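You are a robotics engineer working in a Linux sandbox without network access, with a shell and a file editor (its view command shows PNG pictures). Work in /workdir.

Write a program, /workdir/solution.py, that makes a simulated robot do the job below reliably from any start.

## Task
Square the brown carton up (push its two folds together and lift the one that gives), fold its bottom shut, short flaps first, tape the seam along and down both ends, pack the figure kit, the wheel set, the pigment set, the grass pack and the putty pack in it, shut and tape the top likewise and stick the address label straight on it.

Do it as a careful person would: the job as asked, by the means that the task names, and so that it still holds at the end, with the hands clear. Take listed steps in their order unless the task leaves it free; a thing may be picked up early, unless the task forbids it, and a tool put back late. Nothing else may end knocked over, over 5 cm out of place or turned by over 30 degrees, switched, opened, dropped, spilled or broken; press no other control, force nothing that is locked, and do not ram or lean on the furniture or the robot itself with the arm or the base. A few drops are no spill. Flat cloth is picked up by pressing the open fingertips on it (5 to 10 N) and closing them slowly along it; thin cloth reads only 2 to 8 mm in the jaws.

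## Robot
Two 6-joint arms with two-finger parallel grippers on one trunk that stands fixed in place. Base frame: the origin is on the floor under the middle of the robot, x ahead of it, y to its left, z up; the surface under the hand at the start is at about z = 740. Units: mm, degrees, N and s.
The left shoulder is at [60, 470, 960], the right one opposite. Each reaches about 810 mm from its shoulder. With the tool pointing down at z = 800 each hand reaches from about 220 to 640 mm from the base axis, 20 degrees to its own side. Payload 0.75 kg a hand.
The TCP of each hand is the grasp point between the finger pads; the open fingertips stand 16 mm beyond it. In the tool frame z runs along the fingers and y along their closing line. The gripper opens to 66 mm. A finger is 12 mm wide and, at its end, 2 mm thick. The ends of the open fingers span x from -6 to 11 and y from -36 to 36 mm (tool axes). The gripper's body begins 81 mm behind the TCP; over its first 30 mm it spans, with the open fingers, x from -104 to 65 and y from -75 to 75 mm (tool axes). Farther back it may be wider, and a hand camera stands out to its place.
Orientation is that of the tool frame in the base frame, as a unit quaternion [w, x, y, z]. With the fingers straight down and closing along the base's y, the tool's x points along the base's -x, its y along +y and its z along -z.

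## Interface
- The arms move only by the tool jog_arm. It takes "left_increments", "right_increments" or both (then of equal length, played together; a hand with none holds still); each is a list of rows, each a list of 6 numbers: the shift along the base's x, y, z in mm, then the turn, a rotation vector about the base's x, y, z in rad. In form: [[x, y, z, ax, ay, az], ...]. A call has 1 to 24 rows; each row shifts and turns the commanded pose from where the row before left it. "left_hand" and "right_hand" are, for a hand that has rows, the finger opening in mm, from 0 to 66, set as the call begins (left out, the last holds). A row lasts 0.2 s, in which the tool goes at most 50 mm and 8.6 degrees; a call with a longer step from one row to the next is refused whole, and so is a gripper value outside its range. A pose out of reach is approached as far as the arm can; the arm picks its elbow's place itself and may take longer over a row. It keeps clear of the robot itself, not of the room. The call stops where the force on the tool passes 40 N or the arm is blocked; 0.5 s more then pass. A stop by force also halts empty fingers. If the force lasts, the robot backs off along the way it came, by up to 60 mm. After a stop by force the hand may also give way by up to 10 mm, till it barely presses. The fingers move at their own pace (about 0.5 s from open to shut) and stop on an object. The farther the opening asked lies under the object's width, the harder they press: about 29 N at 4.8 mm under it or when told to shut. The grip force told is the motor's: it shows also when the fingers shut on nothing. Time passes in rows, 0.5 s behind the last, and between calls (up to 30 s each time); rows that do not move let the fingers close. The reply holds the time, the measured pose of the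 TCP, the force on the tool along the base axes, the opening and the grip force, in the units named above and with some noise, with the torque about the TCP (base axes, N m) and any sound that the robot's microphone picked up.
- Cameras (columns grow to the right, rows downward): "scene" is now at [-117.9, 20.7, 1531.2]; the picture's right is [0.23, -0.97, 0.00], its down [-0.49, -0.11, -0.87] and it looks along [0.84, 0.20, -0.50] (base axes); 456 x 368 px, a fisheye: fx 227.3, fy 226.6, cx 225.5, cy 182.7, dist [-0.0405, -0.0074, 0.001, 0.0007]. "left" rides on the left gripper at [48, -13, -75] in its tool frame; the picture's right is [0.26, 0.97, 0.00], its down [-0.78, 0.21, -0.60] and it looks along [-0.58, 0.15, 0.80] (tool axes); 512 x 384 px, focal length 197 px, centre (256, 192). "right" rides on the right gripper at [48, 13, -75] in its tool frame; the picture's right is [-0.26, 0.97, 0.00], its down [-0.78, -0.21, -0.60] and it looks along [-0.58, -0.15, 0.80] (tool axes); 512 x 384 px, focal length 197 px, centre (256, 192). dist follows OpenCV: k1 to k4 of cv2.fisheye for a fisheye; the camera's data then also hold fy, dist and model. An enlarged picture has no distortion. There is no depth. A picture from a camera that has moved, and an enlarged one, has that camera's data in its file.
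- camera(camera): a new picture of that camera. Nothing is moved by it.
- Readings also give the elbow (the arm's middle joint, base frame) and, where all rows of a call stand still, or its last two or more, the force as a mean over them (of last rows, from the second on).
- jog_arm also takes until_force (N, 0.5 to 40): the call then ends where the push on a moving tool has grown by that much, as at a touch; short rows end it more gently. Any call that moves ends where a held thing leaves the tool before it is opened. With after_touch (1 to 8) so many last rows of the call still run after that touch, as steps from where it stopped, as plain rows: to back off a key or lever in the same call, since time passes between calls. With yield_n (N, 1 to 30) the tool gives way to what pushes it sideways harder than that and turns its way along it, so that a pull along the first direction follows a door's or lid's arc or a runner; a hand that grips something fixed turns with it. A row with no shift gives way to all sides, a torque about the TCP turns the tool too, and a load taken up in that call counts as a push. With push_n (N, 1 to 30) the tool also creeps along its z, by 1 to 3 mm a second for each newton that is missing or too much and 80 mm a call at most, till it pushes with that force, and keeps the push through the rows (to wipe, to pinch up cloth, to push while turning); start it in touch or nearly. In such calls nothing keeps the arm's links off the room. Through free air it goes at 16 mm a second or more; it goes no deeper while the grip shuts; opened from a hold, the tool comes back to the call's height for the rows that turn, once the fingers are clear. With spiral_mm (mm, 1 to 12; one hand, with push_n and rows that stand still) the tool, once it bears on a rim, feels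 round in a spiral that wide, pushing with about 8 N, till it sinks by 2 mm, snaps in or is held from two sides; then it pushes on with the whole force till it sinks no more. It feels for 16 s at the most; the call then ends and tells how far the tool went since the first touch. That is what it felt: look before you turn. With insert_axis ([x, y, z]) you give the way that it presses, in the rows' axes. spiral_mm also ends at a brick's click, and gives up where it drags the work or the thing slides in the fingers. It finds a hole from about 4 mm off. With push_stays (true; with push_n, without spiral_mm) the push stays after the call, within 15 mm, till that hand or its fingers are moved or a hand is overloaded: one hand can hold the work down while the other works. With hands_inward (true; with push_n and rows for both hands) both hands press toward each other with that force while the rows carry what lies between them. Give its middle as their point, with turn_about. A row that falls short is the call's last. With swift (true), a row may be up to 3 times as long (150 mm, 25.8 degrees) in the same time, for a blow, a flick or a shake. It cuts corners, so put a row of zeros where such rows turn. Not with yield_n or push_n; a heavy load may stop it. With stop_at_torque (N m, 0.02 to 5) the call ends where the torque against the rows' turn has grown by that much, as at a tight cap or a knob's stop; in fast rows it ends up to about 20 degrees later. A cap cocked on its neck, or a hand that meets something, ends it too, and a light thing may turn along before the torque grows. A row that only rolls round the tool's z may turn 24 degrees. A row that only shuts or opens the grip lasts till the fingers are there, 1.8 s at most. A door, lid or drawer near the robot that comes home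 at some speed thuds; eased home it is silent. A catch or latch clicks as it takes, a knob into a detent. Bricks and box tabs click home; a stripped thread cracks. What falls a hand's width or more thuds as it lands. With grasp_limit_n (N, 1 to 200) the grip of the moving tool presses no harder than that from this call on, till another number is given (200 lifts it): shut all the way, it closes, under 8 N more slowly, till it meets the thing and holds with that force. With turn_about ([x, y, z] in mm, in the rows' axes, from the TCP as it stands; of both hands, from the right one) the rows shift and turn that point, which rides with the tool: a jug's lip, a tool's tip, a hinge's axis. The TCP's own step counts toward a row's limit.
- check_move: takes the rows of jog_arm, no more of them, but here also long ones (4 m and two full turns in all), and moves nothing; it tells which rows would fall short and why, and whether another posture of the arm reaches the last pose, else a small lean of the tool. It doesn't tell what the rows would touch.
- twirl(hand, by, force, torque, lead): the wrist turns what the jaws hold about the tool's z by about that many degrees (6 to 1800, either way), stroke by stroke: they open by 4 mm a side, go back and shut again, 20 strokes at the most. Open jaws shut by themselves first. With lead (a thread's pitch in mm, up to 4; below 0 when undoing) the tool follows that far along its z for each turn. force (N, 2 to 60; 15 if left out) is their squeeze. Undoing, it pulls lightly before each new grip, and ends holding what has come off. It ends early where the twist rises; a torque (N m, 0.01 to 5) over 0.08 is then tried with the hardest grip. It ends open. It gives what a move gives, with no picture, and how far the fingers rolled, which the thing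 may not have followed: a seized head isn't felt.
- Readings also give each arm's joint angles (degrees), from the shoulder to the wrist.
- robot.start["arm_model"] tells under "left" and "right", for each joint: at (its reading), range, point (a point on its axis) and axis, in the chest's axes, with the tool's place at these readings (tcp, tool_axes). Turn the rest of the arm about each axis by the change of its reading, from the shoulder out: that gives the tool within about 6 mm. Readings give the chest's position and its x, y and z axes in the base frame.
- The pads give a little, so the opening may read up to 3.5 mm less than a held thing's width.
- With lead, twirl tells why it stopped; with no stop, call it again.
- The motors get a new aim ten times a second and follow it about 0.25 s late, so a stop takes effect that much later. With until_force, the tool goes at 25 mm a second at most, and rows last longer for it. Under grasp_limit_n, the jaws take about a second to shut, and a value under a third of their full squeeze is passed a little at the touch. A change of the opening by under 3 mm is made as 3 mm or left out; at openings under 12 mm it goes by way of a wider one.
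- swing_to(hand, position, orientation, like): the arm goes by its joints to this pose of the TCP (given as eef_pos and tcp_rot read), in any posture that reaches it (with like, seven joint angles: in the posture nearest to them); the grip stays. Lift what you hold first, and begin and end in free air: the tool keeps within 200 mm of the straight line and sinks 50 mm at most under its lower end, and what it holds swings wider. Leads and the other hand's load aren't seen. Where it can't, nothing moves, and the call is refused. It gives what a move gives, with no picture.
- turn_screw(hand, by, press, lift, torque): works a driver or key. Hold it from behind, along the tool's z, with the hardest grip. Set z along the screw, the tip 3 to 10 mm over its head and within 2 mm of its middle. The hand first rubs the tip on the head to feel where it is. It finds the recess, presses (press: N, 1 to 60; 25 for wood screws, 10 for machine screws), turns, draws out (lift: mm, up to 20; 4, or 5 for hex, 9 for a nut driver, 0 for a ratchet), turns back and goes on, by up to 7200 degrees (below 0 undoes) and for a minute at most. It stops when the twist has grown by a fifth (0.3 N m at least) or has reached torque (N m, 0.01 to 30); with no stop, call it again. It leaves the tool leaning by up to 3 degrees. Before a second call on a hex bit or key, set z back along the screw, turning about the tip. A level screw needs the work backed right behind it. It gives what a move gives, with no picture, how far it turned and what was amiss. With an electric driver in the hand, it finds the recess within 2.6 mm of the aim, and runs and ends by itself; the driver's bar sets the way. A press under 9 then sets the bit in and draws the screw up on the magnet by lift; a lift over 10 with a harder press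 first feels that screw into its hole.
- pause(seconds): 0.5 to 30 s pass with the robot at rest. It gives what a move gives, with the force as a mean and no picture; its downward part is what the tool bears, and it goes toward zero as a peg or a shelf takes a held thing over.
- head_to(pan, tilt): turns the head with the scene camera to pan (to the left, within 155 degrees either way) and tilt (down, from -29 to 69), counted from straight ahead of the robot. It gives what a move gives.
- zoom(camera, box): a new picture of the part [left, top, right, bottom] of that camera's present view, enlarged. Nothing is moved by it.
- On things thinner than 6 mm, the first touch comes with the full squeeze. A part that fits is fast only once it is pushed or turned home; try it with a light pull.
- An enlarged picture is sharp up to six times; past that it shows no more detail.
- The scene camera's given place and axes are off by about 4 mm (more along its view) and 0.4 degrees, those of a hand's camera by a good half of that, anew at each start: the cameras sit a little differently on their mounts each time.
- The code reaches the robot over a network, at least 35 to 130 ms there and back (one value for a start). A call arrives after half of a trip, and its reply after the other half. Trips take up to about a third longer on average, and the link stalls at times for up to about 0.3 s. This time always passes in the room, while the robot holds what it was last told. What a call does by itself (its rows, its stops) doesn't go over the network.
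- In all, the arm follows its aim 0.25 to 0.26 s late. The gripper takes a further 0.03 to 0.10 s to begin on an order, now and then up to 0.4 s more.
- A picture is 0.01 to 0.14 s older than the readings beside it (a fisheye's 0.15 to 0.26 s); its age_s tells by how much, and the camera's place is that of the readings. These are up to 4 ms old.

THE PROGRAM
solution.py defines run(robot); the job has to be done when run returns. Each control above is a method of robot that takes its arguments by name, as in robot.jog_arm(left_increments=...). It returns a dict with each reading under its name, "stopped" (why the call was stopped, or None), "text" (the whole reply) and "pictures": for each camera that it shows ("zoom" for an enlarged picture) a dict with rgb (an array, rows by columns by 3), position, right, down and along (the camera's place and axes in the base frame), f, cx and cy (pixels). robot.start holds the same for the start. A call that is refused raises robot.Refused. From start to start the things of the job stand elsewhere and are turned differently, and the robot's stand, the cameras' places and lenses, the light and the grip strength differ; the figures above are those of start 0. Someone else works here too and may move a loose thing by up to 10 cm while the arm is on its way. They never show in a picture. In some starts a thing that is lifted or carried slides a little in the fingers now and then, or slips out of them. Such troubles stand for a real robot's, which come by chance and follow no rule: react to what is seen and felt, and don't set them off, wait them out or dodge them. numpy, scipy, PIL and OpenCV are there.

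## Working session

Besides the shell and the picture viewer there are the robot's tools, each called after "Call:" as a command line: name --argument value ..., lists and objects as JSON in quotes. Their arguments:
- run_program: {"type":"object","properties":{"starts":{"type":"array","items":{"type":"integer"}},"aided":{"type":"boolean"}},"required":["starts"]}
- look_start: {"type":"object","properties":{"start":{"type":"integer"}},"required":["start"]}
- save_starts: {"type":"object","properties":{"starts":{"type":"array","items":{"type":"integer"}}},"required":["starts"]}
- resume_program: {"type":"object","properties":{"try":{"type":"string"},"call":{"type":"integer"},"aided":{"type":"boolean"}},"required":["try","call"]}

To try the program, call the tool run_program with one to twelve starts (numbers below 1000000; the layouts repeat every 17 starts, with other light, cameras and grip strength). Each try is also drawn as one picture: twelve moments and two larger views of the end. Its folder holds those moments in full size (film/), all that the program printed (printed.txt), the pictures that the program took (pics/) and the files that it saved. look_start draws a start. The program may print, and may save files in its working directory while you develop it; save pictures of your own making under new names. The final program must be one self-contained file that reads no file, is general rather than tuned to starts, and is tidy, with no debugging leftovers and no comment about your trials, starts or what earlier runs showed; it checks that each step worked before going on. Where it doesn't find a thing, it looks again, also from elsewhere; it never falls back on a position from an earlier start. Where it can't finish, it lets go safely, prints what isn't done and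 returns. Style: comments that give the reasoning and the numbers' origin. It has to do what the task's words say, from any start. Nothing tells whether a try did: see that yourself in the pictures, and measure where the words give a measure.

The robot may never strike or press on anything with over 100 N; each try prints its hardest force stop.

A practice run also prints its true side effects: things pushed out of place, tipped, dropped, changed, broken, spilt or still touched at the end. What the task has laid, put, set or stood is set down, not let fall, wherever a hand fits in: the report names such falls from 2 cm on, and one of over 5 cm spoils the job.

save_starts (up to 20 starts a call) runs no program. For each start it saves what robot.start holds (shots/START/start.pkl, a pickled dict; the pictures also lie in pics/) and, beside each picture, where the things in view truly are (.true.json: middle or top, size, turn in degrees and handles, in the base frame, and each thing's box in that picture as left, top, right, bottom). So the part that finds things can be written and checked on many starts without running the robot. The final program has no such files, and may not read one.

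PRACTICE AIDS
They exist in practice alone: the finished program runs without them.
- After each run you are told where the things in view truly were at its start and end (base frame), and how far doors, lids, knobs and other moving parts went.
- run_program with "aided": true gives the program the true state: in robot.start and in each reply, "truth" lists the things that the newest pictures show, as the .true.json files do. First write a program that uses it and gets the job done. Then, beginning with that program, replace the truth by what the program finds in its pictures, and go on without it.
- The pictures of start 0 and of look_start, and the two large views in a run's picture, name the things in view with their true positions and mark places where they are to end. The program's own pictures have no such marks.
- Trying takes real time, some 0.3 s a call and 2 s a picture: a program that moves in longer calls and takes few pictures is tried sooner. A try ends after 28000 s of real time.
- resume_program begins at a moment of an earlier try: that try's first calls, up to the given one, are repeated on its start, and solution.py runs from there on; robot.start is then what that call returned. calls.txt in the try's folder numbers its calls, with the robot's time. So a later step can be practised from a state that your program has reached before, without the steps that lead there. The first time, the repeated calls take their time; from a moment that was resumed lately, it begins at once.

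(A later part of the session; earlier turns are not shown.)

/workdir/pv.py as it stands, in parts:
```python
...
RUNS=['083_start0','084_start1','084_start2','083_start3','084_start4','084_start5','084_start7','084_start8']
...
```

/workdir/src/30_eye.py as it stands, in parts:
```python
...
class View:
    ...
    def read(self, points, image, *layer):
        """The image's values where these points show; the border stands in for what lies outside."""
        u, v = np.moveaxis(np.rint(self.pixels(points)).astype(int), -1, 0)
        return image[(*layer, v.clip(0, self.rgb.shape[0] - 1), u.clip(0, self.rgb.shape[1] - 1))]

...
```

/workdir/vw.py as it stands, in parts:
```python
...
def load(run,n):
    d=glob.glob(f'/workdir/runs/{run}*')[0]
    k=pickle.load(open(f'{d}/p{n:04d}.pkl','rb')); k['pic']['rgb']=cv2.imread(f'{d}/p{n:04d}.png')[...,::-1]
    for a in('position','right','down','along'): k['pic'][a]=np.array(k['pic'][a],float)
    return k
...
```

```bash
cd /workdir; cat src/65_packing.py src/70_tape.py src/80_label.py src/90_run.py
```

```text
# ---------------------------------------------------------------- packing

# Each pack lies across the carton, 16 mm beyond its middle: place along the seam, height of its bed, and the roll.
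# The hand's plate is 150 mm wide, so it only gets a pack to an end by rolling; that pack then sinks flat by 1 cm.
# The gaps of 12 mm or more are for the fingers. The putty rides on the grass, out of the short flaps' sweep.
BERTHS = {"figure kit": (-83, 7.5, -28), "wheel set": (84, 7.5, 28), "pigment set": (-23, 5.5, 0),
          "grass pack": (28, 5.5, 0), "putty pack": (19, 29.5, 0)}


def in_berth(box, name):
    """The tool's pose at the release."""
    (along, bed, roll), (_, width, height) = BERTHS[name], PACKS[name]
    edge = vec(0, -np.sign(roll) * width / 2, -height)
    pack = place(vec(16, along, TABLE + bed + height - RIM_ON_BOTTOM) + edge, rx(roll), edge)
    return box @ pack @ pack_grip(name, 0, PACKING_PITCH, 0)


def pack_next(body, eye):
    box = find_box(eye, RIM_ON_BOTTOM)[0]
    inside = find_packed(eye, box)
    left_over = [name for name in PACKS if name not in inside]
    if not left_over:
        return True
    name, packs, label = left_over[0], find_packs(eye, left_over), find_label(eye)
    hand, grip = choose_grip(name, packs, label, ["left"], [PACKING_PITCH])
    if hand is None:
        return set_aside(body, eye, name, packs, label)
    pick_pack(body, eye, name, packs, hand, grip)
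    arm, tool = body.arm[hand], in_berth(box, name)
    inward = -0.25 * BERTHS[name][0] * box.R[:, 1]
    high = RIM_ON_BOTTOM + FLAP + 60
    above = tool + inward + (high - tool.p[2]) * Z
    body.move(left=eased(hand, arm.goal + (high - arm.goal.p[2]) * Z), speed=25)
    body.swing(left=above)
    check_hold(body, hand, name)
    confirm(find_box(eye, RIM_ON_BOTTOM, box)[0], box, "carton")
    body.move(left=tool + inward + 55 * Z, speed=20, free=True)
    body.move(left=[tool + 10 * Z, tool], speed=6)
    DBGP(body, hand, name, tool @ pack_grip(name, 0, PACKING_PITCH, 0).inv())
    body.grip(hand, min(66, PACKS[name][1] + 7), grasp_limit_n=200)
    body.move(left=[tool - 25 * tool.R[:, 2], tool + inward + 55 * Z], speed=8)
    body.move(left=above, speed=25)
    body.rest([hand])
# ---------------------------------------------------------------- taping

# The gun's frame is in its middle: x from the handle to the roller, z along the roller's axle.
HANDLE, ROLLER, GUN_FOOT, GUN_MIDDLE = vec(-95, -17, 0), vec(142, -52, 0), vec(150, -52, -27), vec(35, 0, 0)
ROLLER_RADIUS, GUN_WEIGHT = 11, 3.5
GUN_READY = Pose((370, -370, 1090), rx(15) @ ry(26) @ DOWN)       # the gun then hangs clear of everything


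def on_handle(gun):
    return Pose(gun @ HANDLE + 8 * Z, axes(-Z, y=gun.R[:, 1]))


def check_gun(body):
    if not 16 < body.arm["right"].width < 30:       # the handle is 23 mm thick
        raise Trouble("the tape gun isn't in the fingers")


def take_gun(body, eye):
    """The gun lies on its side. Lifted by the handle, it swings down between the pads till it hangs nearly straight.

    Gives the place where it lay.
    """
    arm = body.arm["right"]
    gun = find_gun(eye)
    tool = on_handle(gun)
    body.swing(right=tool + 150 * Z, grip={"right": 50})
    body.move(right=tool + 40 * Z, free=True)
    confirm(find_gun(eye, gun), gun, "tape gun")
    body.move(right=tool, speed=10)
    body.grip("right", 0, rows=5, grasp_limit_n=200)
    check_gun(body)
    arm.load = GUN_WEIGHT * Z, vec(-55, 17, 118)
    body.move(right=[tool + gun.R @ way for way in ((20, 0, 112), (80, 0, 212), (100, 30, 312))], speed=15)
    body.move(right=GUN_READY, spin=4, free=True)
    return gun


def put_gun_back(body, eye, gun):
    """Stands the gun on its roller's end where that lay, and lowers the handle on an arc about it."""
    arm, tool = body.arm["right"], on_handle(gun)
    body.move(right=tool + gun.R @ (140, 0, 292), speed=20, spin=4, free=True)
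    foot = find_held_gun(body, eye) @ GUN_FOOT
    radius, hang = np.hypot(foot[0], foot[2]), heading((-foot[0], foot[2]))

    def leaning(angle, rise=-1):
        return place(gun @ (GUN_FOOT + 11 * X) + rise * Z, tool.R, vec(-radius * cosd(angle), foot[1], radius * sind(angle)))

    body.move(right=leaning(hang, 15), speed=15, free=True)
    body.move(right=leaning(hang, 2), speed=5)
    arm.unload()
    body.move(right=[leaning(a) for a in np.linspace(hang, 9, 9)], speed=10)
    release(body, "right", 50, 120 * Z)
    body.rest()


def rolling(box, held, y, z, lean, push=(0, 0), aside=0):
    """The tool's pose that puts the roller's axle across the seam at y, z; the handle leans ahead, to the right."""
    R = rx(lean) @ ry(aside) @ axes(X, x=-Z)
    return (box @ place((0, y, z), R, ROLLER) @ held.inv()).pushing(box.R @ (0, *push))


def holding_down(box, rise, force=0):
    """The left fingers on both long flaps near their left end, one each side of the seam."""
    return (box @ place((0, 90, CARD + rise), rx(-45) @ rz(90) @ DOWN)).pushing(-force * Z)


def backing(box, z, back=0, force=0):
    """The left fingers against the left wall, at the height where the gun presses on the right one."""
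    return (box @ place((0, END + 3.5 + back, z), rx(-50) @ rz(90) @ DOWN)).pushing(-force * box.R[:, 1])


def DBG4(tag, box, body, size=0):
    G = true_gun(body); a = body.arm['right']
    P('  ', tag, 'roller', box.inv() @ (G @ ROLLER), 'lean %.0f' % heading((box.R.T @ G.R[:, 0])[[2, 1]] * (-1, 1)), 'e', a.held_back(), a.force.round(), 'L', body.arm['left'].held_back()[:3])
    if size: look(body, box @ (0, -60, 0), size)


def lay_strip(body, eye, rim, hold):
    """Tapes from just left of the middle along the seam to the right, and on down that wall."""
    arm = body.arm["right"]
    check_gun(body)
    box = find_box(eye, rim)[0]
    held = find_held_gun(body, eye)
    arm.contact, arm.load = held @ ROLLER, (GUN_WEIGHT * Z, held @ GUN_MIDDLE)
    if hold:
        body.swing(left=holding_down(box, 100) + 60 * Y, grip={"left": 56})
        body.move(left=holding_down(box, 60), free=True)
        confirm(find_box(eye, rim, box)[0], box, "carton")
        body.move(left=[holding_down(box, 40), holding_down(box, 6, 8), holding_down(box, 0, 15)], speed=5)
        DBG3('held', box, body)
    top = 1 + ROLLER_RADIUS
    body.move(right=[rolling(box, held, -190, 75, 25, aside=-10), rolling(box, held, -100, 75, 35, aside=-5),
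                     rolling(box, held, 20, top + 20, 38)], speed=20, spin=4, free=True)
    check_gun(body)
    held = find_held_gun(body, eye)
    confirm(find_box(eye, rim, box)[0], box, "carton")
    body.move(right=[rolling(box, held, 20, top, 38, (0, -f)) for f in (3, 10)], speed=5)
    DBG4('down', box, body)
    body.move(right=rolling(box, held, -105, top, 38, (-1, -10)), speed=5)
    DBG4('end', box, body)
    if hold:
        body.move(left=[holding_down(box, 0), holding_down(box, 25) + 45 * Y], speed=8)
    else:
        body.swing(left=backing(box, 50, 45), grip={"left": 66})
    body.move(left=backing(box, -30, 12), free=True, grip={"left": 66})
    body.move(left=backing(box, -30), speed=4)
    wall = -END - ROLLER_RADIUS
    body.move(right=[rolling(box, held, -110, top + 9, 42), rolling(box, held, wall - 12, top + 6, 55),
                     rolling(box, held, wall - 14, -12, 64)], speed=6, spin=3, free=True)
    check_gun(body)
    held = find_held_gun(body, eye)
    body.move(right=rolling(box, held, wall - 3, -12, 66), speed=4)
    DBG4('touch', box, body)
    # Pressed on the wall, the handle twists by 7.5 degrees between the pads, till its tail bears on a finger.
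    twisted = held @ place(HANDLE, rz(-7.5), HANDLE)
    body.follow([{"left": backing(box, z, 0, 6), "right": rolling(box, twisted, wall, z, 60, (6, 0))}
                 for z in (-30, -60)], speed=4, spin=2)
    DBG4('wall', box, body)
    # Tipped up, the gun bears on its blade, some 35 mm above the roller, and that cuts the tape.
    body.follow([{"left": backing(box, z, 0, 7), "right": rolling(box, twisted, wall - off, -60, lean, (7, 0))}
                 for lean, off, z in ((50, 0, -55), (43, 0, -40), (38, 5, -30), (34, 9, -27))], speed=5, spin=2)
    DBG4('cut', box, body)
    body.move(left=backing(box, -30, 15), speed=10,
              right=[rolling(box, held, wall - 25, -45, 38), rolling(box, held, wall - 70, -5, 32)])
    body.leave(["left"])
    body.move(right=GUN_READY, speed=20, spin=4, free=True)


def wall_taped(body, eye, box):
    body.swing(right=place(box @ (0, -END - 130, 20), rx(60) @ rz(90) @ DOWN), grip={"right": 66})
    taped = tape_on_wall(eye, box)
    body.rest(["right"])
    return taped


def tape_right_half(body, eye, rim):
    box, _, long = find_box(eye, rim)
    if tape_on_top(eye, box) and wall_taped(body, eye, box):
        return True
    gun = take_gun(body, eye)
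    lay_strip(body, eye, rim, hold=min(long) < 80)
    put_gun_back(body, eye, gun)
# ---------------------------------------------------------------- the label

LABEL_LENGTH, LABEL_WIDTH, LABEL_HEIGHT = 114, 76, TABLE + 75
LABEL_BITE = vec(13 - LABEL_LENGTH / 2, 0, 0)       # its near end overhangs the feeder by 24 mm
LABEL_SPOT = flat_pose(WORK[0] - 10, 205, RIM_ON_BOTTOM)


def on_right_wall(box, back=0):
    return box @ place((0, -END - 3.5 - back, -50), rx(50) @ rz(-90) @ DOWN)


def make_room(body, eye):
    """The hand has to come at the label low and from the work spot, so the carton is pushed to the left."""
    box = find_box(eye, RIM_ON_BOTTOM)[0]
    if box.p[1] > LABEL_SPOT.p[1] - 20:
        return True
    body.swing(right=on_right_wall(box, 50) + 100 * Z, grip={"right": 66})
    body.move(right=on_right_wall(box, 12), free=True)
    body.move(right=on_right_wall(box), speed=5)
    body.move(right=[on_right_wall(box.toward(LABEL_SPOT, t)) for t in np.linspace(0, 1, 6)[1:]], speed=12)
    body.move(right=on_right_wall(LABEL_SPOT, 40) + 20 * Z, speed=15)
    body.leave(["right"])


def pinching(label, skew):
    """One finger over the label's near end and one under it; the hand's rear camera is on the right."""
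    return label @ place(LABEL_BITE, rz(skew) @ ry(-68) @ rz(-90) @ DOWN)


def lab(body, tag, frame):
    look(body, frame.p, 90); t = DEV.T['address label']; a = body.arm['right']
    P('  ', tag, frame.inv() @ t['centre'], round(wrap(t['yaw'] + 90 - yaw_of(frame), 180), 1), t['tilt'], t['foot_top_z'], a.width, a.held_back()[:3])


def take_label(body, eye):
    """Draws the label off its feeder. Gives the frame of its pinched end in the tool's frame."""
    label = find_label(eye)
    skew = next((s for s in range(0, 41, 4) if at_ease("right", pinching(label, s) + 25 * Z)), None)
    if skew is None:
        raise Trouble("the label lies out of reach")
    tool, back = pinching(label, skew), label.R @ rz(skew) @ -X
    body.swing(right=tool + 70 * back + 90 * Z, grip={"right": 24})
    body.move(right=tool + 35 * back + 5 * Z, free=True)
    body.move(right=tool, speed=6)
    body.grip("right", 0, rows=5, grasp_limit_n=200)
    lab(body, 'shut', label)
    body.move(right=[tool + 4 * back + 15 * Z, tool + 16 * back + 35 * Z, tool + 36 * back + 65 * Z], speed=4)
    body.move(right=tool + 90 * back + 135 * Z, speed=12)
    return Pose(TIP, axes(Y, x=tool.R.T @ label.R[:, 0]))


def laying(spot, held, rise):
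    """The pinched end slopes by 28 degrees, so that the finger under it stays off the carton."""
    return spot @ Pose(LABEL_BITE + rise * Z, ry(28)) @ held.inv()


def on_label(spot, along, rise=0, force=0):
    return (spot @ place((along, 0, rise), ry(20) @ DOWN)).pushing(-force * Z)


def stick_label(body, eye):
    """As the leaflet shows it: on one flap, along the seam, in the middle of its length."""
    box = find_box(eye, RIM_ON_BOTTOM, LABEL_SPOT)[0]
    spot = box @ flat_pose(-36, 0, 2, 90)
    held = take_label(body, eye)
    body.swing(right=eased("right", laying(spot, held, 115) - 40 * Y))
    body.move(right=laying(spot, held, 85), speed=15, free=True)
    confirm(find_box(eye, RIM_ON_BOTTOM, box)[0], box, "carton")
    held = find_held_label(body, eye, held)
    lab(body, 'hang', spot)
    body.move(right=laying(spot, held, 10), speed=5)
    lab(body, 'laid', spot)
    body.swing(left=on_label(spot, 30, 90), grip={"left": 44})
    body.move(left=on_label(spot, 30, 20), free=True)
    body.move(left=[on_label(spot, 30), on_label(spot, 30, force=8)], speed=5)
    body.grip("right", 10)
    body.move(right=laying(spot, held, 10) - 25 * spot.R[:, 0], speed=4)
    body.move(right=laying(spot, held, 35) - 60 * spot.R[:, 0], speed=10)
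    body.leave(["right"])
    for along in (46, 23, 0, -23, -46):
        body.move(left=[body.arm["left"].goal.pushing(0 * Z) + 14 * Z, on_label(spot, along, 14), on_label(spot, along),
                        on_label(spot, along, force=9)], speed=7)
    body.leave(["left"])
    lab(body, 'stuck', find_box(eye, RIM_ON_BOTTOM, box)[0] @ flat_pose(-36, 0, 2, 90))
    return True
# ---------------------------------------------------------------- the job

def withdraw(body):
    """Lets go and takes both hands up and back to rest."""
    for hand, arm in body.arm.items():
        arm.unload()
        body.grip(hand, min(66, arm.width + 12), grasp_limit_n=200)
    body.leave()


def see_through(body, eye, step, *args, rounds=4):
    """Repeats a step, which begins by looking and says True once its work is done."""
    for _ in range(rounds):
        try:
            if step(body, eye, *args):
                return
        except Trouble as trouble:
            import traceback
            P('TROUBLE', step.__name__, trouble, [f'{f.name}:{f.lineno}' for f in traceback.extract_tb(trouble.__traceback__)][2:]); ck(body, f'trouble{DEV.n}')
            withdraw(body)
    raise Trouble(f"{step.__name__} isn't done")


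def shutting(rim):
    return [(fold_short, rim), (fold_long, rim), (tape_right_half, rim), (turn_across, rim), (turn_along, rim), (tape_right_half, rim)]


PLAN = [(clear_packs,), (square_up,), (stand_up,), *shutting(RIM_ON_FLAPS), (turn_over,), (splay,), (pack_next,),
        *shutting(RIM_ON_BOTTOM), (make_room,), (stick_label,)]
ROUNDS = {clear_packs: 12, square_up: 9, pack_next: 11}
```

```bash
cd /workdir; cat stubs.py dev.py mk.py e1.py G pk.py pv.py gunfit.py
```

```text
# ======== truth stubs ========
def _t(name): return DEV.T[name]
def _top(t,near=0):
    return flat_pose(t['centre'][0],t['centre'][1],t['foot_top_z'][1],near+wrap(t['yaw']-near,180))
def t_find_packs(eye,names):
    eye.view(vec(450,250,TABLE),1000)
    return {n:_top(_t(n)) for n in names}
def t_find_pack(eye,name,guess):
    eye.view(guess.p,300); return _top(_t(name),yaw_of(guess))
def t_find_label(eye):
    eye.view(vec(585,-40,815),400); t=_t('address label'); return flat_pose(*t['centre'],wrap(t['yaw']+90,180))
def use_stubs(*skip):
    g=globals()
    for k in list(g):
        if k.startswith('t_') and k[2:] not in skip: g[k[2:]]=g[k]
def drive(robot,steps):
    """runs the steps, with a checkpoint behind each"""
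    b=begin(robot)
    if STATE is None or 'eye' not in STATE: eye=Eye(b)
    else: eye=_unplain(STATE['eye']); eye.body=b
    DEV.eye=eye; DEV.scene=eye.lens
    for s in steps:
        name=getattr(s,'__name__','x')
        try: s(b,eye)
        except Trouble as e:
            import traceback
            P('TROUBLE',name,e,[f'{f.name}:{f.lineno}' for f in traceback.extract_tb(e.__traceback__)][1:]); ck(b,'fail'); return
        ck(b,name)
def calibrate(b,eye):
    eye.calibrate(); P('cal',eye.fit,b.arm['left'].offset,b.arm['right'].offset,Pose().step_to(eye.mount))
def t_find_sleeve(eye,guess=None):
    eye.view(vec(360,-110,760),640); t=_t('brown carton')
    w=[DEV.T[k] for k in('brown carton left wall','brown carton right wall','brown carton back wall') if k in DEV.T]
    w=max(w,key=lambda t:t.get('n',0)); a=180-w['now'] if 'back' in w['name'] else w['now']
    if guess is None: P('sleeve',t['centre'],t['yaw'],t['tilt'],a)
    return flat_pose(*t['centre'][:2],TABLE,wrap(t['yaw']+90,180)),a
def t_find_box(eye,rim,guess=None):
    g=guess or flat_pose(*WORK,rim)
    eye.view(g.p,480)
    t=_t('brown carton'); yaw=yaw_of(g)+wrap(t['yaw']+90-yaw_of(g),180); c=vec(*t['centre'])
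    w=[DEV.T[k] for k in DEV.T if k.startswith('brown carton ') and k.split()[2] in('left','right','back','inside') and DEV.T[k].get('n')==t.get('n')]
    d=rz(t['yaw']+90)@vec(76.7,0,0); ref=np.array((w[0].get('centre') or w[0]['top']) if w else g.p)
    p=min((c+d,c-d),key=lambda p:np.linalg.norm((p-ref)[:2]))
    k='bottom' if rim>880 else 'top'; f=lambda n:DEV.T.get(f'brown carton {n} {k} flap',{}).get('now',0)
    def pair(a,b):
        u=[DEV.T.get(f'brown carton {n} {k} flap',{'n':-1,'now':0}) for n in(a,b)]; m=max(x.get('n',0) for x in u)
        return [x['now'] for x in u if x.get('n',0)==m]
    r=flat_pose(*p[:2],rim,yaw),pair('left','right'),pair('front','back')
    if guess is None: P('box',p[:2],round(yaw,1),t['tilt'],r[1],r[2])
    return r
def t_find_packed(eye,box):
    eye.view(box.p+vec(10,0,-50),300)
    return [n for n in PACKS if (np.abs(box.inv()@_t(n)['centre'])[:2]<(75,110)).all()]
def t_tape_on_top(eye,box):
    eye.view(box.p,300); r=DEV.T.get('taped',False); DEV.T['taped']=False; return r
def t_tape_on_wall(eye,box):
    eye.body.wait(.5); hlook(eye.body,'right'); return True
def t_find_held_label(body,eye,held):
    eye.view(body.arm['right'].pose@held@vec(45,0,0),280); return held
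def t_find_gun(eye,guess=None):
    eye.view(vec(400,-480,770),480); t=_t('red tape gun'); guess or P('gun lies',t['centre'],t['yaw'],t['tilt'])
    return flat_pose(*t['centre'],t['yaw'])
def t_find_held_gun(body,eye):
    a=body.arm['right']; eye.view(a.pose@vec(-55,0,130),330)
    return a.pose.inv()@true_gun(body)
def plan(first=0,last=99):
    def mk(i,s):
        f=lambda b,eye: see_through(b,eye,*s,rounds=ROUNDS.get(s[0],4)); f.__name__=f's{i:02d}_{s[0].__name__}'; return f
    return [mk(i,s) for i,s in enumerate(PLAN) if first<=i<=last]
def rest(b,eye): b.rest()

_lay=lay_strip
def lay_strip(*a,**k):
    _lay(*a,**k); DEV.T['taped']=True
# ======== development harness ========
import pickle, json
np.set_printoptions(precision=1,suppress=True,linewidth=200)
A=vec
def _project(pic,P):
    d=np.asarray(P,float)-pic['position']
    x,y,z=d@pic['right'],d@pic['down'],d@pic['along']
    if pic.get('model')=='fisheye':
        r=np.hypot(x,y); t=np.arctan2(r,z); k=pic['dist']
        td=t*(1+k[0]*t**2+k[1]*t**4+k[2]*t**6+k[3]*t**8)
        return np.stack([pic['cx']+pic['f']*td*x/r,pic['cy']+pic['fy']*td*y/r],-1)
    return np.stack([pic['cx']+pic['f']*x/z,pic['cy']+pic['f']*y/z],-1)
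class DEV: n=0; time=0; T={}; scene=None; log=[]; verbose=True; last=None; robot=None; eye=None
def P(*a):
    with open('log.txt','a') as f: print(DEV.n,*a,file=f)
_call=Body.call
def call(s,tool,**kw):
    r=_call(s,tool,**kw); DEV.n+=1; DEV.last=r
    for t in r.get('truth') or []: DEV.T[t['name']]=dict(t,n=DEV.n)
    DEV.time=r.get('time',DEV.time)
    if 'scene' in (r.get('pictures') or {}): DEV.scene={k:v for k,v in r['pictures']['scene'].items() if k!='rgb'}
    if tool=='jog_arm':
        with open('tr.pkl','ab') as f: pickle.dump(dict(n=DEV.n,stopped=r['stopped'],**{h:dict(sent=(a.sent.p,a.sent.R),q=a.q,pose=(a.pose.p,a.pose.R),F=a.force,drag=a.drag,trim=a.trim,goal=(a.goal.p,a.goal.R,a.goal.force),w=a.width,T=r[h+'_ft_torque'],moved=h+'_increments' in kw) for h,a in s.arm.items()}),f)
    if tool not in('camera','zoom'):
        extra=[l for l in r['text'].split('\n') if not l.startswith(('left_','right_','time','chest','head','stops so far')) and not (l.startswith(('left joints allow','right joints allow')))]
        if extra: P('   >>',' | '.join(extra)[:220])
    elif r.get('truth') is not None:
        pic=r['pictures'].get('zoom') or r['pictures'].get(kw['camera'])
        pickle.dump(dict(pic=dict(pic,rgb=None),truth=r['truth'],arms={h:(a.pose.p,a.pose.R,a.q,a.width) for h,a in s.arm.items()},kw=kw,mount=DEV.eye and (DEV.eye.mount.p,DEV.eye.mount.R),tag=[f.name for f in __import__('traceback').extract_stack()][-6:-1]),open(f'p{DEV.n:04d}.pkl','wb'))
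        cv2.imwrite(f'p{DEV.n:04d}.png',pic['rgb'][...,::-1])
    return r
Body.call=call
def show(s,h):
    a=s.arm[h]; e=a.held_back()
    P(h[0],a.pose.p.round().astype(int),'e',e[:3],e[3:].round().astype(int),'F',a.force.round().astype(int),'o',a.width,'q',a.q.round().astype(int))
_move=Body.move
def move(s,left=None,right=None,**kw):
    ok=_move(s,left,right,**kw)
    if DEV.verbose:
        for h,w in zip(HANDS,(left,right)):
            if w is not None: show(s,h)
    return ok
Body.move=move
_grip=Body.grip
def grip(s,hand,opening,**kw):
    w=_grip(s,hand,opening,**kw); P(hand[0],'grip',opening,'->',w); return w
Body.grip=grip
def dhead(b,pan,tilt):
    b.call('head_to',pan=pan,tilt=tilt); b.call('camera',camera='scene')
def tell(r,tag=''):
    o=[]
    for t in r.get('truth') or []:
        n=t['name']; I=lambda v:[int(x) for x in v]
        if n=='brown carton': o.append(f"C{I(t['centre'])} yaw{t['yaw']:.0f} tilt{t['tilt']}")
        elif n=='brown carton inside': o.append(f"In{I(t['top'])}")
        elif 'now' in t: o.append(''.join(w[0] if w!='bottom' else 'B' for w in n.split()[2:] if w!='flap')+f"={t['now']:.0f}")
        elif 'gun' in n: o.append(f"gun{I(t['centre'])} {t['yaw']:.0f} {t['tilt']}")
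        elif n not in('figure kit','wheel set','pigment set','grass pack','putty pack','address label','label feeder','carton leaflet'): o.append(str(t))
    P('T',tag,' '.join(sorted(o)))
def look(b,Pt,size=150,tag=''):
    u,v=_project(DEV.scene,Pt); u=int(np.clip(u-size/2,0,456-size)); v=int(np.clip(v-size/2,0,368-size))
    return b.call('zoom',camera='scene',box=[u,v,u+size,v+size])
def hlook(b,h,box=None,tag=''):
    r=b.call('camera',camera=h) if box is None else b.call('zoom',camera=h,box=box); tell(r,tag); return r
def _plain(o):
    if isinstance(o,dict): return {k:_plain(v) for k,v in o.items() if k not in('robot','body')}
    if isinstance(o,(list,tuple)): return type(o)(_plain(v) for v in o)
    if hasattr(o,'__dict__') and type(o).__name__ in globals(): return {'__cls':type(o).__name__,**_plain(o.__dict__)}
    return o
def _unplain(o):
    if isinstance(o,dict):
        d={k:_unplain(v) for k,v in o.items() if k!='__cls'}
        if '__cls' in o:
            x=object.__new__(globals()[o['__cls']]); x.__dict__.update(d)
            if o['__cls']=='Pose' and 'force' not in d: x.force=np.zeros(3)
            return x
        return d
    if isinstance(o,(list,tuple)): return type(o)(_unplain(v) for v in o)
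    return o
def ck(b,name):
    pickle.dump(dict(b=_plain(b),n=DEV.n,T=DEV.T,scene=DEV.scene,**({'eye':_plain(DEV.eye)} if DEV.eye else {})),open(f'ck_{name}.pkl','wb')); P('CK',name,'t=%.0f'%DEV.time)
OFF0=dict(left=A(-1.3,-.05,-.02,2.23,0,-.79),right=A(1.03,.16,-.04,-1.29,-2.51,-1.61))
def begin(robot,cls=None):
    if STATE is None:
        for t in robot.start.get('truth') or []: DEV.T[t['name']]=t
        return (cls or Body)(robot)
    b=_unplain(STATE['b']); b.robot=robot; DEV.n=STATE['n']; DEV.T=STATE['T']; DEV.scene=STATE['scene']
    if cls: b.__class__=cls
    for h,a in b.arm.items():
        if not hasattr(a,'load'): a.unload()
        if not hasattr(a,'offset'): a.offset=np.zeros(6); a.recalibrate(OFF0[h])
    return b
def true_gun(b,h='right',fresh=True):
    if type(b.robot).__name__=='Fake':
        Rg=axes(vec(-.93,0,-.37),x=vec(-.37,0,.93)); return b.arm[h].pose@Pose(vec(-90,-39,233)-Rg@vec(142,-52,0),Rg)
    if fresh and DEV.T['red tape gun'].get('n')!=DEV.n: look(b,b.arm[h].pose@vec(-55,0,130),100)
    t=DEV.T['red tape gun']; c=A(*t['centre']); d=unit(c-A(*t['handles'][0]))
    z=unit(np.cross(d,b.arm[h].pose.R[:,1])); R=np.column_stack([d,np.cross(z,d),z])@rz(-10.6)
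    G=Pose(c,R); rel=b.arm[h].pose.inv()@G
    P('ingun',rel@A(142,-52,0),rel@A(-93.4,-17.5,0),'swing %.0f lean %.0f'%(np.degrees(np.arctan2(rel.R[0,0],rel.R[2,0])),np.degrees(np.arcsin(rel.R[1,0]))))
    return G
def quick(b,tag=''):
    r=b.call('zoom',camera='scene',box=[130,60,330,260]); T={t['name']:t for t in r['truth']}; c=T.get('brown carton',{})
    P('Q',tag,c.get('centre'),c.get('yaw'),c.get('tilt'),' '.join(''.join(w[0] if w!='bottom' else 'B' for w in n.split()[2:] if w!='flap')+f"={t['now']:.1f}" for n,t in sorted(T.items()) if 'now' in t))
def tip(point,R): return Pose(np.asarray(point,float)-16*R[:,2],R)
def at(pt,R,local,F=(0,0,0)): return Pose(A(*pt)-R@A(*local),R,F)
RR=axes(-Z,y=Y)
class Fake:
    """offline robot that follows its commands exactly: tests reach only"""
    def __init__(s,b=None):
        s.start=pickle.load(open('/workdir/shots/0/start.pkl','rb')); s.start['truth']=[]; s.worst={}; s.t=0
        s.pose={h:(b.arm[h].sent if b else Arm(h,s.start).pose) for h in HANDS}; s.q={h:(b.arm[h].q if b else Arm(h,s.start).q) for h in HANDS}
    def reply(s):
        r=dict(stopped=None,text='',truth=[],pictures={k:dict(s.start['pictures']['scene']) for k in('scene','zoom','left','right')})
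        for h in HANDS:
            x,y,z,w=Rotation.from_matrix(s.pose[h].R).as_quat(); q=s.q[h]
            r.update({h+'_tcp_rot':[w,x,y,z],h+'_eef_pos':s.pose[h].p,h+'_joint angles':np.insert(q,2,0),h+'_wrist_force':[0,0,0],h+'_ft_torque':[0,0,0],h+'_opening':20})
        return r
    def jog_arm(s,**kw):
        for h in HANDS:
            for row in kw.get(h+'_increments') or []:
                s.pose[h]=s.pose[h].nudged(np.r_[row[:3],np.degrees(row[3:])]); q=inverse(h,s.pose[h],s.q[h])
                w=s.worst.setdefault(h,dict(slack=99,pitch=99,jump=0))
                w['slack']=min(w['slack'],round(slack(q))); w['pitch']=min(w['pitch'],round(abs(q[4]))); w['jump']=max(w['jump'],round(abs(q-s.q[h]).max())); s.q[h]=q
        s.t+=.5+.2*max(len(kw.get(h+'_increments') or []) for h in HANDS)
        return s.reply()
    def __getattr__(s,n): return lambda **kw: s.reply()
def allq(b,tag=''):
    r=b.call('zoom',camera='scene',box=[100,20,340,260]); T={t['name']:t for t in r['truth']}; c=T.get('brown carton',{})
    P('Q',tag,c.get('centre'),c.get('yaw'),c.get('tilt'),' '.join(''.join(w[0] if w!='bottom' else 'B' for w in n.split()[2:] if w!='flap')+f"={t['now']:.0f}" for n,t in sorted(T.items()) if 'now' in t and(abs(t['now'])>.9) and n[13:] not in('back wall','right wall')))
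def true_carton(b,fresh=True):
    """standing carton's frame (y along the seam) from the truth"""
    if fresh: b.call('zoom',camera='scene',box=[100,20,340,260])
    t=DEV.T['brown carton']; i=DEV.T['brown carton inside']
    C=Pose((i['top'][0],i['top'][1],0),rz(wrap(t['yaw']+90,180))); P('carton',C.p[:2],wrap(t['yaw']+90,180),i['n'],t['n']); return C
#!/usr/bin/env python3
"""mk.py exp.py [run ckname]: build solution.py from src + dev harness + experiment, with an embedded checkpoint"""
import sys,base64,glob,pickle,zlib
src='\n\n'.join(open(f).read() for f in sorted(glob.glob('src/*.py')))+'\n'+open('dev.py').read()+open('stubs.py').read()
st='STATE=None\n'
if len(sys.argv)>2:
    f=glob.glob(f'runs/{sys.argv[2]}*/ck_{sys.argv[3]}.pkl')[0]
    b=open(f,'rb').read(); print(f,'call',pickle.loads(b)['n'])
    st=f'import base64,zlib\nSTATE=pickle.loads(zlib.decompress(base64.b64decode({base64.b64encode(zlib.compress(b))!r})))\n'
open('solution.py','w').write(src+st+open(sys.argv[1]).read())
compile(open('solution.py').read(),'solution.py','exec')
import os,tempfile,traceback
if os.environ.get('DRY'):
    g={'__name__':'dry'}; exec(compile(open('solution.py').read(),'solution.py','exec'),g)
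    os.chdir(tempfile.mkdtemp())
    try:
        f=g['Fake'](g['_unplain'](g['STATE']['b']) if g['STATE'] else None); g['run'](f); print('dry ok',f.worst,round(f.t))
    except Exception as e: print('DRY FAIL',repr(e)[:300],[f.lineno-(src+st).count('\n') for f in traceback.extract_tb(e.__traceback__) if f.name=='run'])
def run(robot):
    DEV.verbose=False
    use_stubs(); drive(robot,[calibrate,rest]+plan())
#!/bin/bash
# G run [pattern]: logs of a run (all starts), flap angles near zero left out
for d in /workdir/runs/$1_start*; do echo "== ${d##*/}"; grep -E "${2:-.}" $d/log.txt | sed -E 's/ [bflr][Bt]=-?0\.[0-9]//g; s/np\.float64//g; s/  +/ /g; s/\[ /[/g' | tail -${N:-60} | cut -c1-${W:-220}; done
import sys,glob,pickle,re; sys.path.insert(0,'/workdir')
from mos import mos
def pics(run,pat,lo=0,hi=9999):
    return [x[:-3]+'png' for x in sorted(glob.glob(f'/workdir/runs/{run}/p*.pkl')) if lo<=int(x[-8:-4])<=hi and re.search(pat,' '.join(pickle.load(open(x,'rb'))['tag']))]
exec(open('/workdir/env.py').read())
from pk import *
def ld(f):
    k=pickle.load(open(f[:-3]+'pkl','rb')); k['pic']['rgb']=cv2.imread(f)[...,::-1].copy()
    for a in('position','right','down','along'): k['pic'][a]=np.array(k['pic'][a],float)
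    k['T']={t['name']:t for t in k['truth']}; k['f']=f
    k['mount']=Pose(*k['mount']) if k.get('mount') else Pose()
    return k
def samp(v,pts):
    p=np.round(v.pixels(np.array(pts))).astype(int); ok=(p>=0).all(1)&(p<456).all(1)
    return np.median(v.rgb[p[ok,1],p[ok,0]].astype(float),0)
RUNS=['083_start0','084_start1','084_start2','083_start3','084_start4','084_start5','084_start7','084_start8']
def save(im,n='a'): cv2.imwrite(f'/workdir/v/{n}.png',np.ascontiguousarray(im[...,::-1]))
def grid(ims,cols,w=340):
    ims=[cv2.resize(i,(w,w*i.shape[0]//i.shape[1]),interpolation=cv2.INTER_AREA) for i in ims]
    while len(ims)%cols: ims.append(0*ims[0])
    save(np.vstack([np.hstack(ims[i:i+cols]) for i in range(0,len(ims),cols)]))
_TB={}
def table_of(r):
    if r not in _TB:
        k=ld(pics(r,'find_packs')[0]); _TB[r]=samp(View(k['pic'],k['mount']),lattice((250,520),(300,500),(740,740),n=12))
    return _TB[r]
def vw(f):
    k=ld(f); return k,View(k['pic'],k['mount'],table_of(f.split('/')[-2]))
def over(v,pose,parts,box=None,S=3,edges=False,slack=.7):
    im=v.rgb.copy()
    if edges: im[(v.to_edge==0).any(0)]=(255,255,255)
    im=cv2.resize(im,None,fx=S,fy=S,interpolation=cv2.INTER_CUBIC); p,d=sketch(v,pose,parts,5); s=v.support(pose@p,d@pose.R.T,slack); px=(v.pixels(pose@p)+.5)*S
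    for (a,b),c in zip(px,s): cv2.circle(im,(int(a),int(b)),2,(0,255,0) if c>.1 else (255,0,0) if c!=0 else (0,0,255),-1)
    c=(px.min(0)+px.max(0))/2; h=np.ptp(px,axis=0).max()/2+20
    return cv2.warpAffine(im,np.float32([[1,0,h-c[0]],[0,1,h-c[1]]]),(int(2*h),int(2*h)))
_TC=pickle.load(open('/workdir/v/true_cal.pkl','rb'))
def vw(f):
    k=ld(f); r=f.split('/')[-2]; return k,View(k['pic'],Pose().nudged(_TC[r][12:18]) if r in _TC else k['mount'],table_of(r))
exec(open('/workdir/pv.py').read())
from multiprocessing import Pool
NAMES='hx0 hx1 hy0 hy1 hz rx ry rr rz hubr hubz ox oy orad oz pz0 pz1 ax ay bx by cx cy dx dy ex ey fx fy'.split()
G0=dict(zip(NAMES,[-153,-27,-28.5,-5.5,15,42,7,54,24,36,25,142,-52,11,25,-29,-27,-33,-33,105,-50,138,-58,146,-46,70,20,-33,20]))
def parts(g):
    g=type('g',(),g)
    return [block(Pose(),(g.hx0,g.hx1),(g.hy0,g.hy1),(-g.hz,g.hz)),drum((g.rx,g.ry),g.rr,(-g.rz,g.rz)),drum((g.rx,g.ry),g.hubr,(-g.hubz,g.hubz)),drum((g.ox,g.oy),g.orad,(-g.oz,g.oz)),
      Prism(Pose(),[(g.ax,g.ay),(g.bx,g.by),(g.cx,g.cy),(g.dx,g.dy),(g.ex,g.ey),(g.fx,g.fy)],g.pz0,g.pz1)]
def truegun(k,held):
    t=k['T']['red tape gun']
    if not held: return flat_pose(*t['centre'],t['yaw'])
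    c=A(*t['centre']); d=unit(c-A(*t['handles'][0])); z=unit(np.cross(d,k['arms']['right'][1][:,1])); return Pose(c,np.column_stack([d,np.cross(z,d),z])@rz(-10.6))
```

View /workdir/v/a.png

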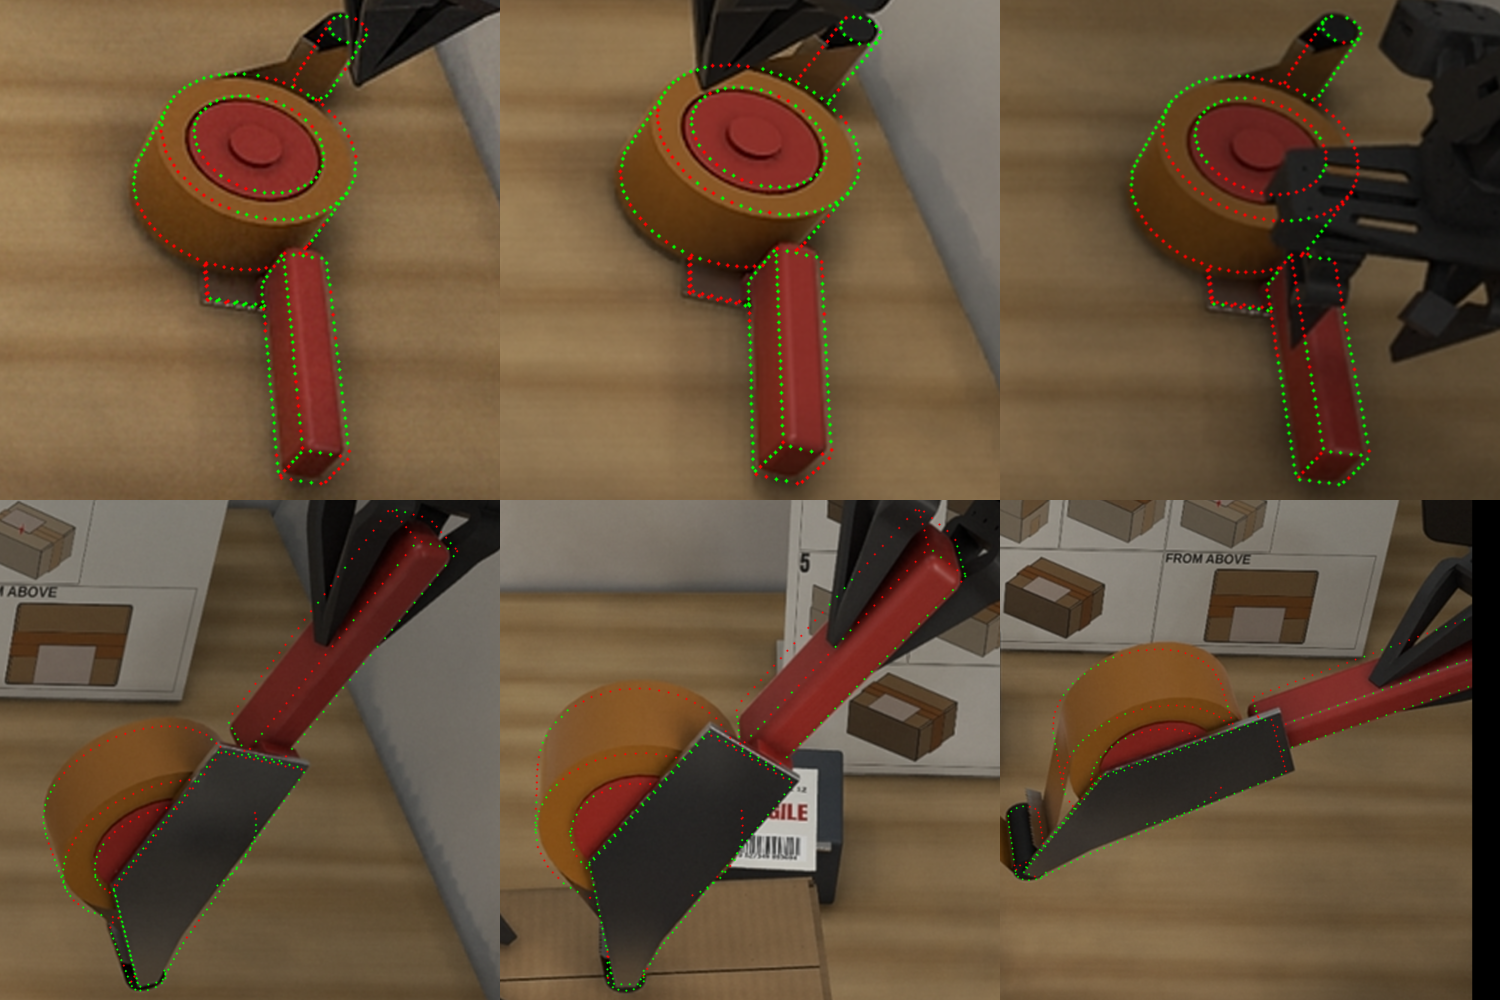

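```bash
cd /workdir; cat env.py mos.py; ls runs | tail -12; python3 - <<'E'
exec(open('/workdir/pv.py').read())
import collections
for r in RUNS:
    c=collections.Counter()
    for x in sorted(glob.glob(f'/workdir/runs/{r}/p*.pkl')):
        t=pickle.load(open(x,'rb'))['tag']
        c[[n for n in t if n.startswith('t_') or n in('calibrate','quick','allq','lab','DBGP','DBG4','hlook')][:1].__repr__()]+=1
    print(r,dict(c))
E
```

```text
import glob
for f in sorted(glob.glob('/workdir/src/*.py')): exec(compile(open(f).read(),f,'exec'))
STATE=None
exec(open('/workdir/dev.py').read())
exec(open('/workdir/stubs.py').read())
import sys
from PIL import Image, ImageDraw
def mos(files,out,cols=3,w=None):
    ims=[Image.open(f).convert('RGB') for f in files]
    if w: ims=[i.resize((w,int(i.height*w/i.width)),Image.LANCZOS) for i in ims]
    W=max(i.width for i in ims);H=max(i.height for i in ims)
    cols=min(cols,len(ims)); rows=(len(ims)+cols-1)//cols
    M=Image.new('RGB',(W*cols,H*rows))
    d=ImageDraw.Draw(M)
    for k,i in enumerate(ims):
        M.paste(i,((k%cols)*W,(k//cols)*H))
        d.text(((k%cols)*W+3,(k//cols)*H+3),files[k].split('/')[-1][:-4],fill=(0,255,255))
    M.save(out)
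if __name__=='__main__':
    mos(sys.argv[4:],sys.argv[1],int(sys.argv[2]),int(sys.argv[3]) or None)
079_start6
080_start6
081_start6
082_start6
083_start0
083_start3
084_start1
084_start2
084_start4
084_start5
084_start7
084_start8
083_start0 {'[]': 1, "['calibrate']": 16, "['t_find_label']": 13, "['t_find_packs']": 12, "['t_find_pack']": 22, "['DBGP']": 10, "['t_find_sleeve']": 7, "['quick']": 5, "['allq']": 23, "['t_find_box']": 63, "['t_tape_on_top']": 8, "['t_find_gun']": 8, "['t_find_held_gun']": 16, "['t_tape_on_wall']": 4, "['t_find_packed']": 6, "['lab']": 4, "['t_find_held_label']": 1}
084_start1 {'[]': 1, "['calibrate']": 16, "['t_find_label']": 11, "['t_find_packs']": 11, "['t_find_pack']": 20, "['DBGP']": 10, "['t_find_sleeve']": 13, "['quick']": 5, "['allq']": 22, "['t_find_box']": 48, "['t_tape_on_top']": 4, "['t_find_gun']": 4, "['t_find_held_gun']": 8, "['t_tape_on_wall']": 2, "['t_find_packed']": 6}
084_start2 {'[]': 1, "['calibrate']": 16, "['t_find_label']": 12, "['t_find_packs']": 11, "['t_find_pack']": 20, "['DBGP']": 10, "['t_find_sleeve']": 9, "['quick']": 5, "['allq']": 23, "['t_find_box']": 63, "['t_tape_on_top']": 8, "['t_find_gun']": 8, "['t_find_held_gun']": 16, "['t_tape_on_wall']": 4, "['t_find_packed']": 6, "['lab']": 4, "['t_find_held_label']": 1}
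083_start3 {'[]': 1, "['calibrate']": 16, "['t_find_label']": 12, "['t_find_packs']": 11, "['t_find_pack']": 20, "['DBGP']": 10, "['t_find_sleeve']": 9, "['quick']": 5, "['allq']": 23, "['t_find_box']": 61, "['t_tape_on_top']": 8, "['t_find_gun']": 8, "['t_find_held_gun']": 12, "['t_tape_on_wall']": 4, "['t_find_packed']": 6, "['lab']": 4, "['t_find_held_label']": 1}
084_start4 {'[]': 1, "['calibrate']": 16, "['t_find_label']": 12, "['t_find_packs']": 12, "['t_find_pack']": 22, "['DBGP']": 11, "['t_find_sleeve']": 9, "['quick']": 8, "['allq']": 20, "['t_find_box']": 47, "['t_tape_on_top']": 8, "['t_find_gun']": 12, "['t_find_held_gun']": 8, "['t_tape_on_wall']": 2, "['t_find_packed']": 6}
084_start5 {'[]': 1, "['calibrate']": 16, "['t_find_label']": 12, "['t_find_packs']": 11, "['t_find_pack']": 20, "['DBGP']": 10, "['t_find_sleeve']": 9, "['quick']": 5, "['allq']": 23, "['t_find_box']": 63, "['t_tape_on_top']": 8, "['t_find_gun']": 8, "['t_find_held_gun']": 16, "['t_tape_on_wall']": 4, "['t_find_packed']": 6, "['lab']": 4, "['t_find_held_label']": 1}
084_start7 {'[]': 1, "['calibrate']": 16, "['t_find_label']": 14, "['t_find_packs']": 13, "['t_find_pack']": 24, "['DBGP']": 10, "['t_find_sleeve']": 9, "['quick']": 5, "['allq']": 23, "['t_find_box']": 64, "['t_tape_on_top']": 8, "['t_find_gun']": 8, "['t_find_held_gun']": 16, "['t_tape_on_wall']": 4, "['t_find_packed']": 7, "['lab']": 4, "['t_find_held_label']": 1}
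084_start8 {'[]': 1, "['calibrate']": 16, "['t_find_label']": 14, "['t_find_packs']": 13, "['t_find_pack']": 24, "['DBGP']": 10, "['t_find_sleeve']": 15, "['quick']": 11, "['allq']": 23, "['t_find_box']": 63, "['t_tape_on_top']": 8, "['t_find_gun']": 8, "['t_find_held_gun']": 16, "['t_tape_on_wall']": 4, "['t_find_packed']": 6, "['lab']": 4, "['t_find_held_label']": 1}
```

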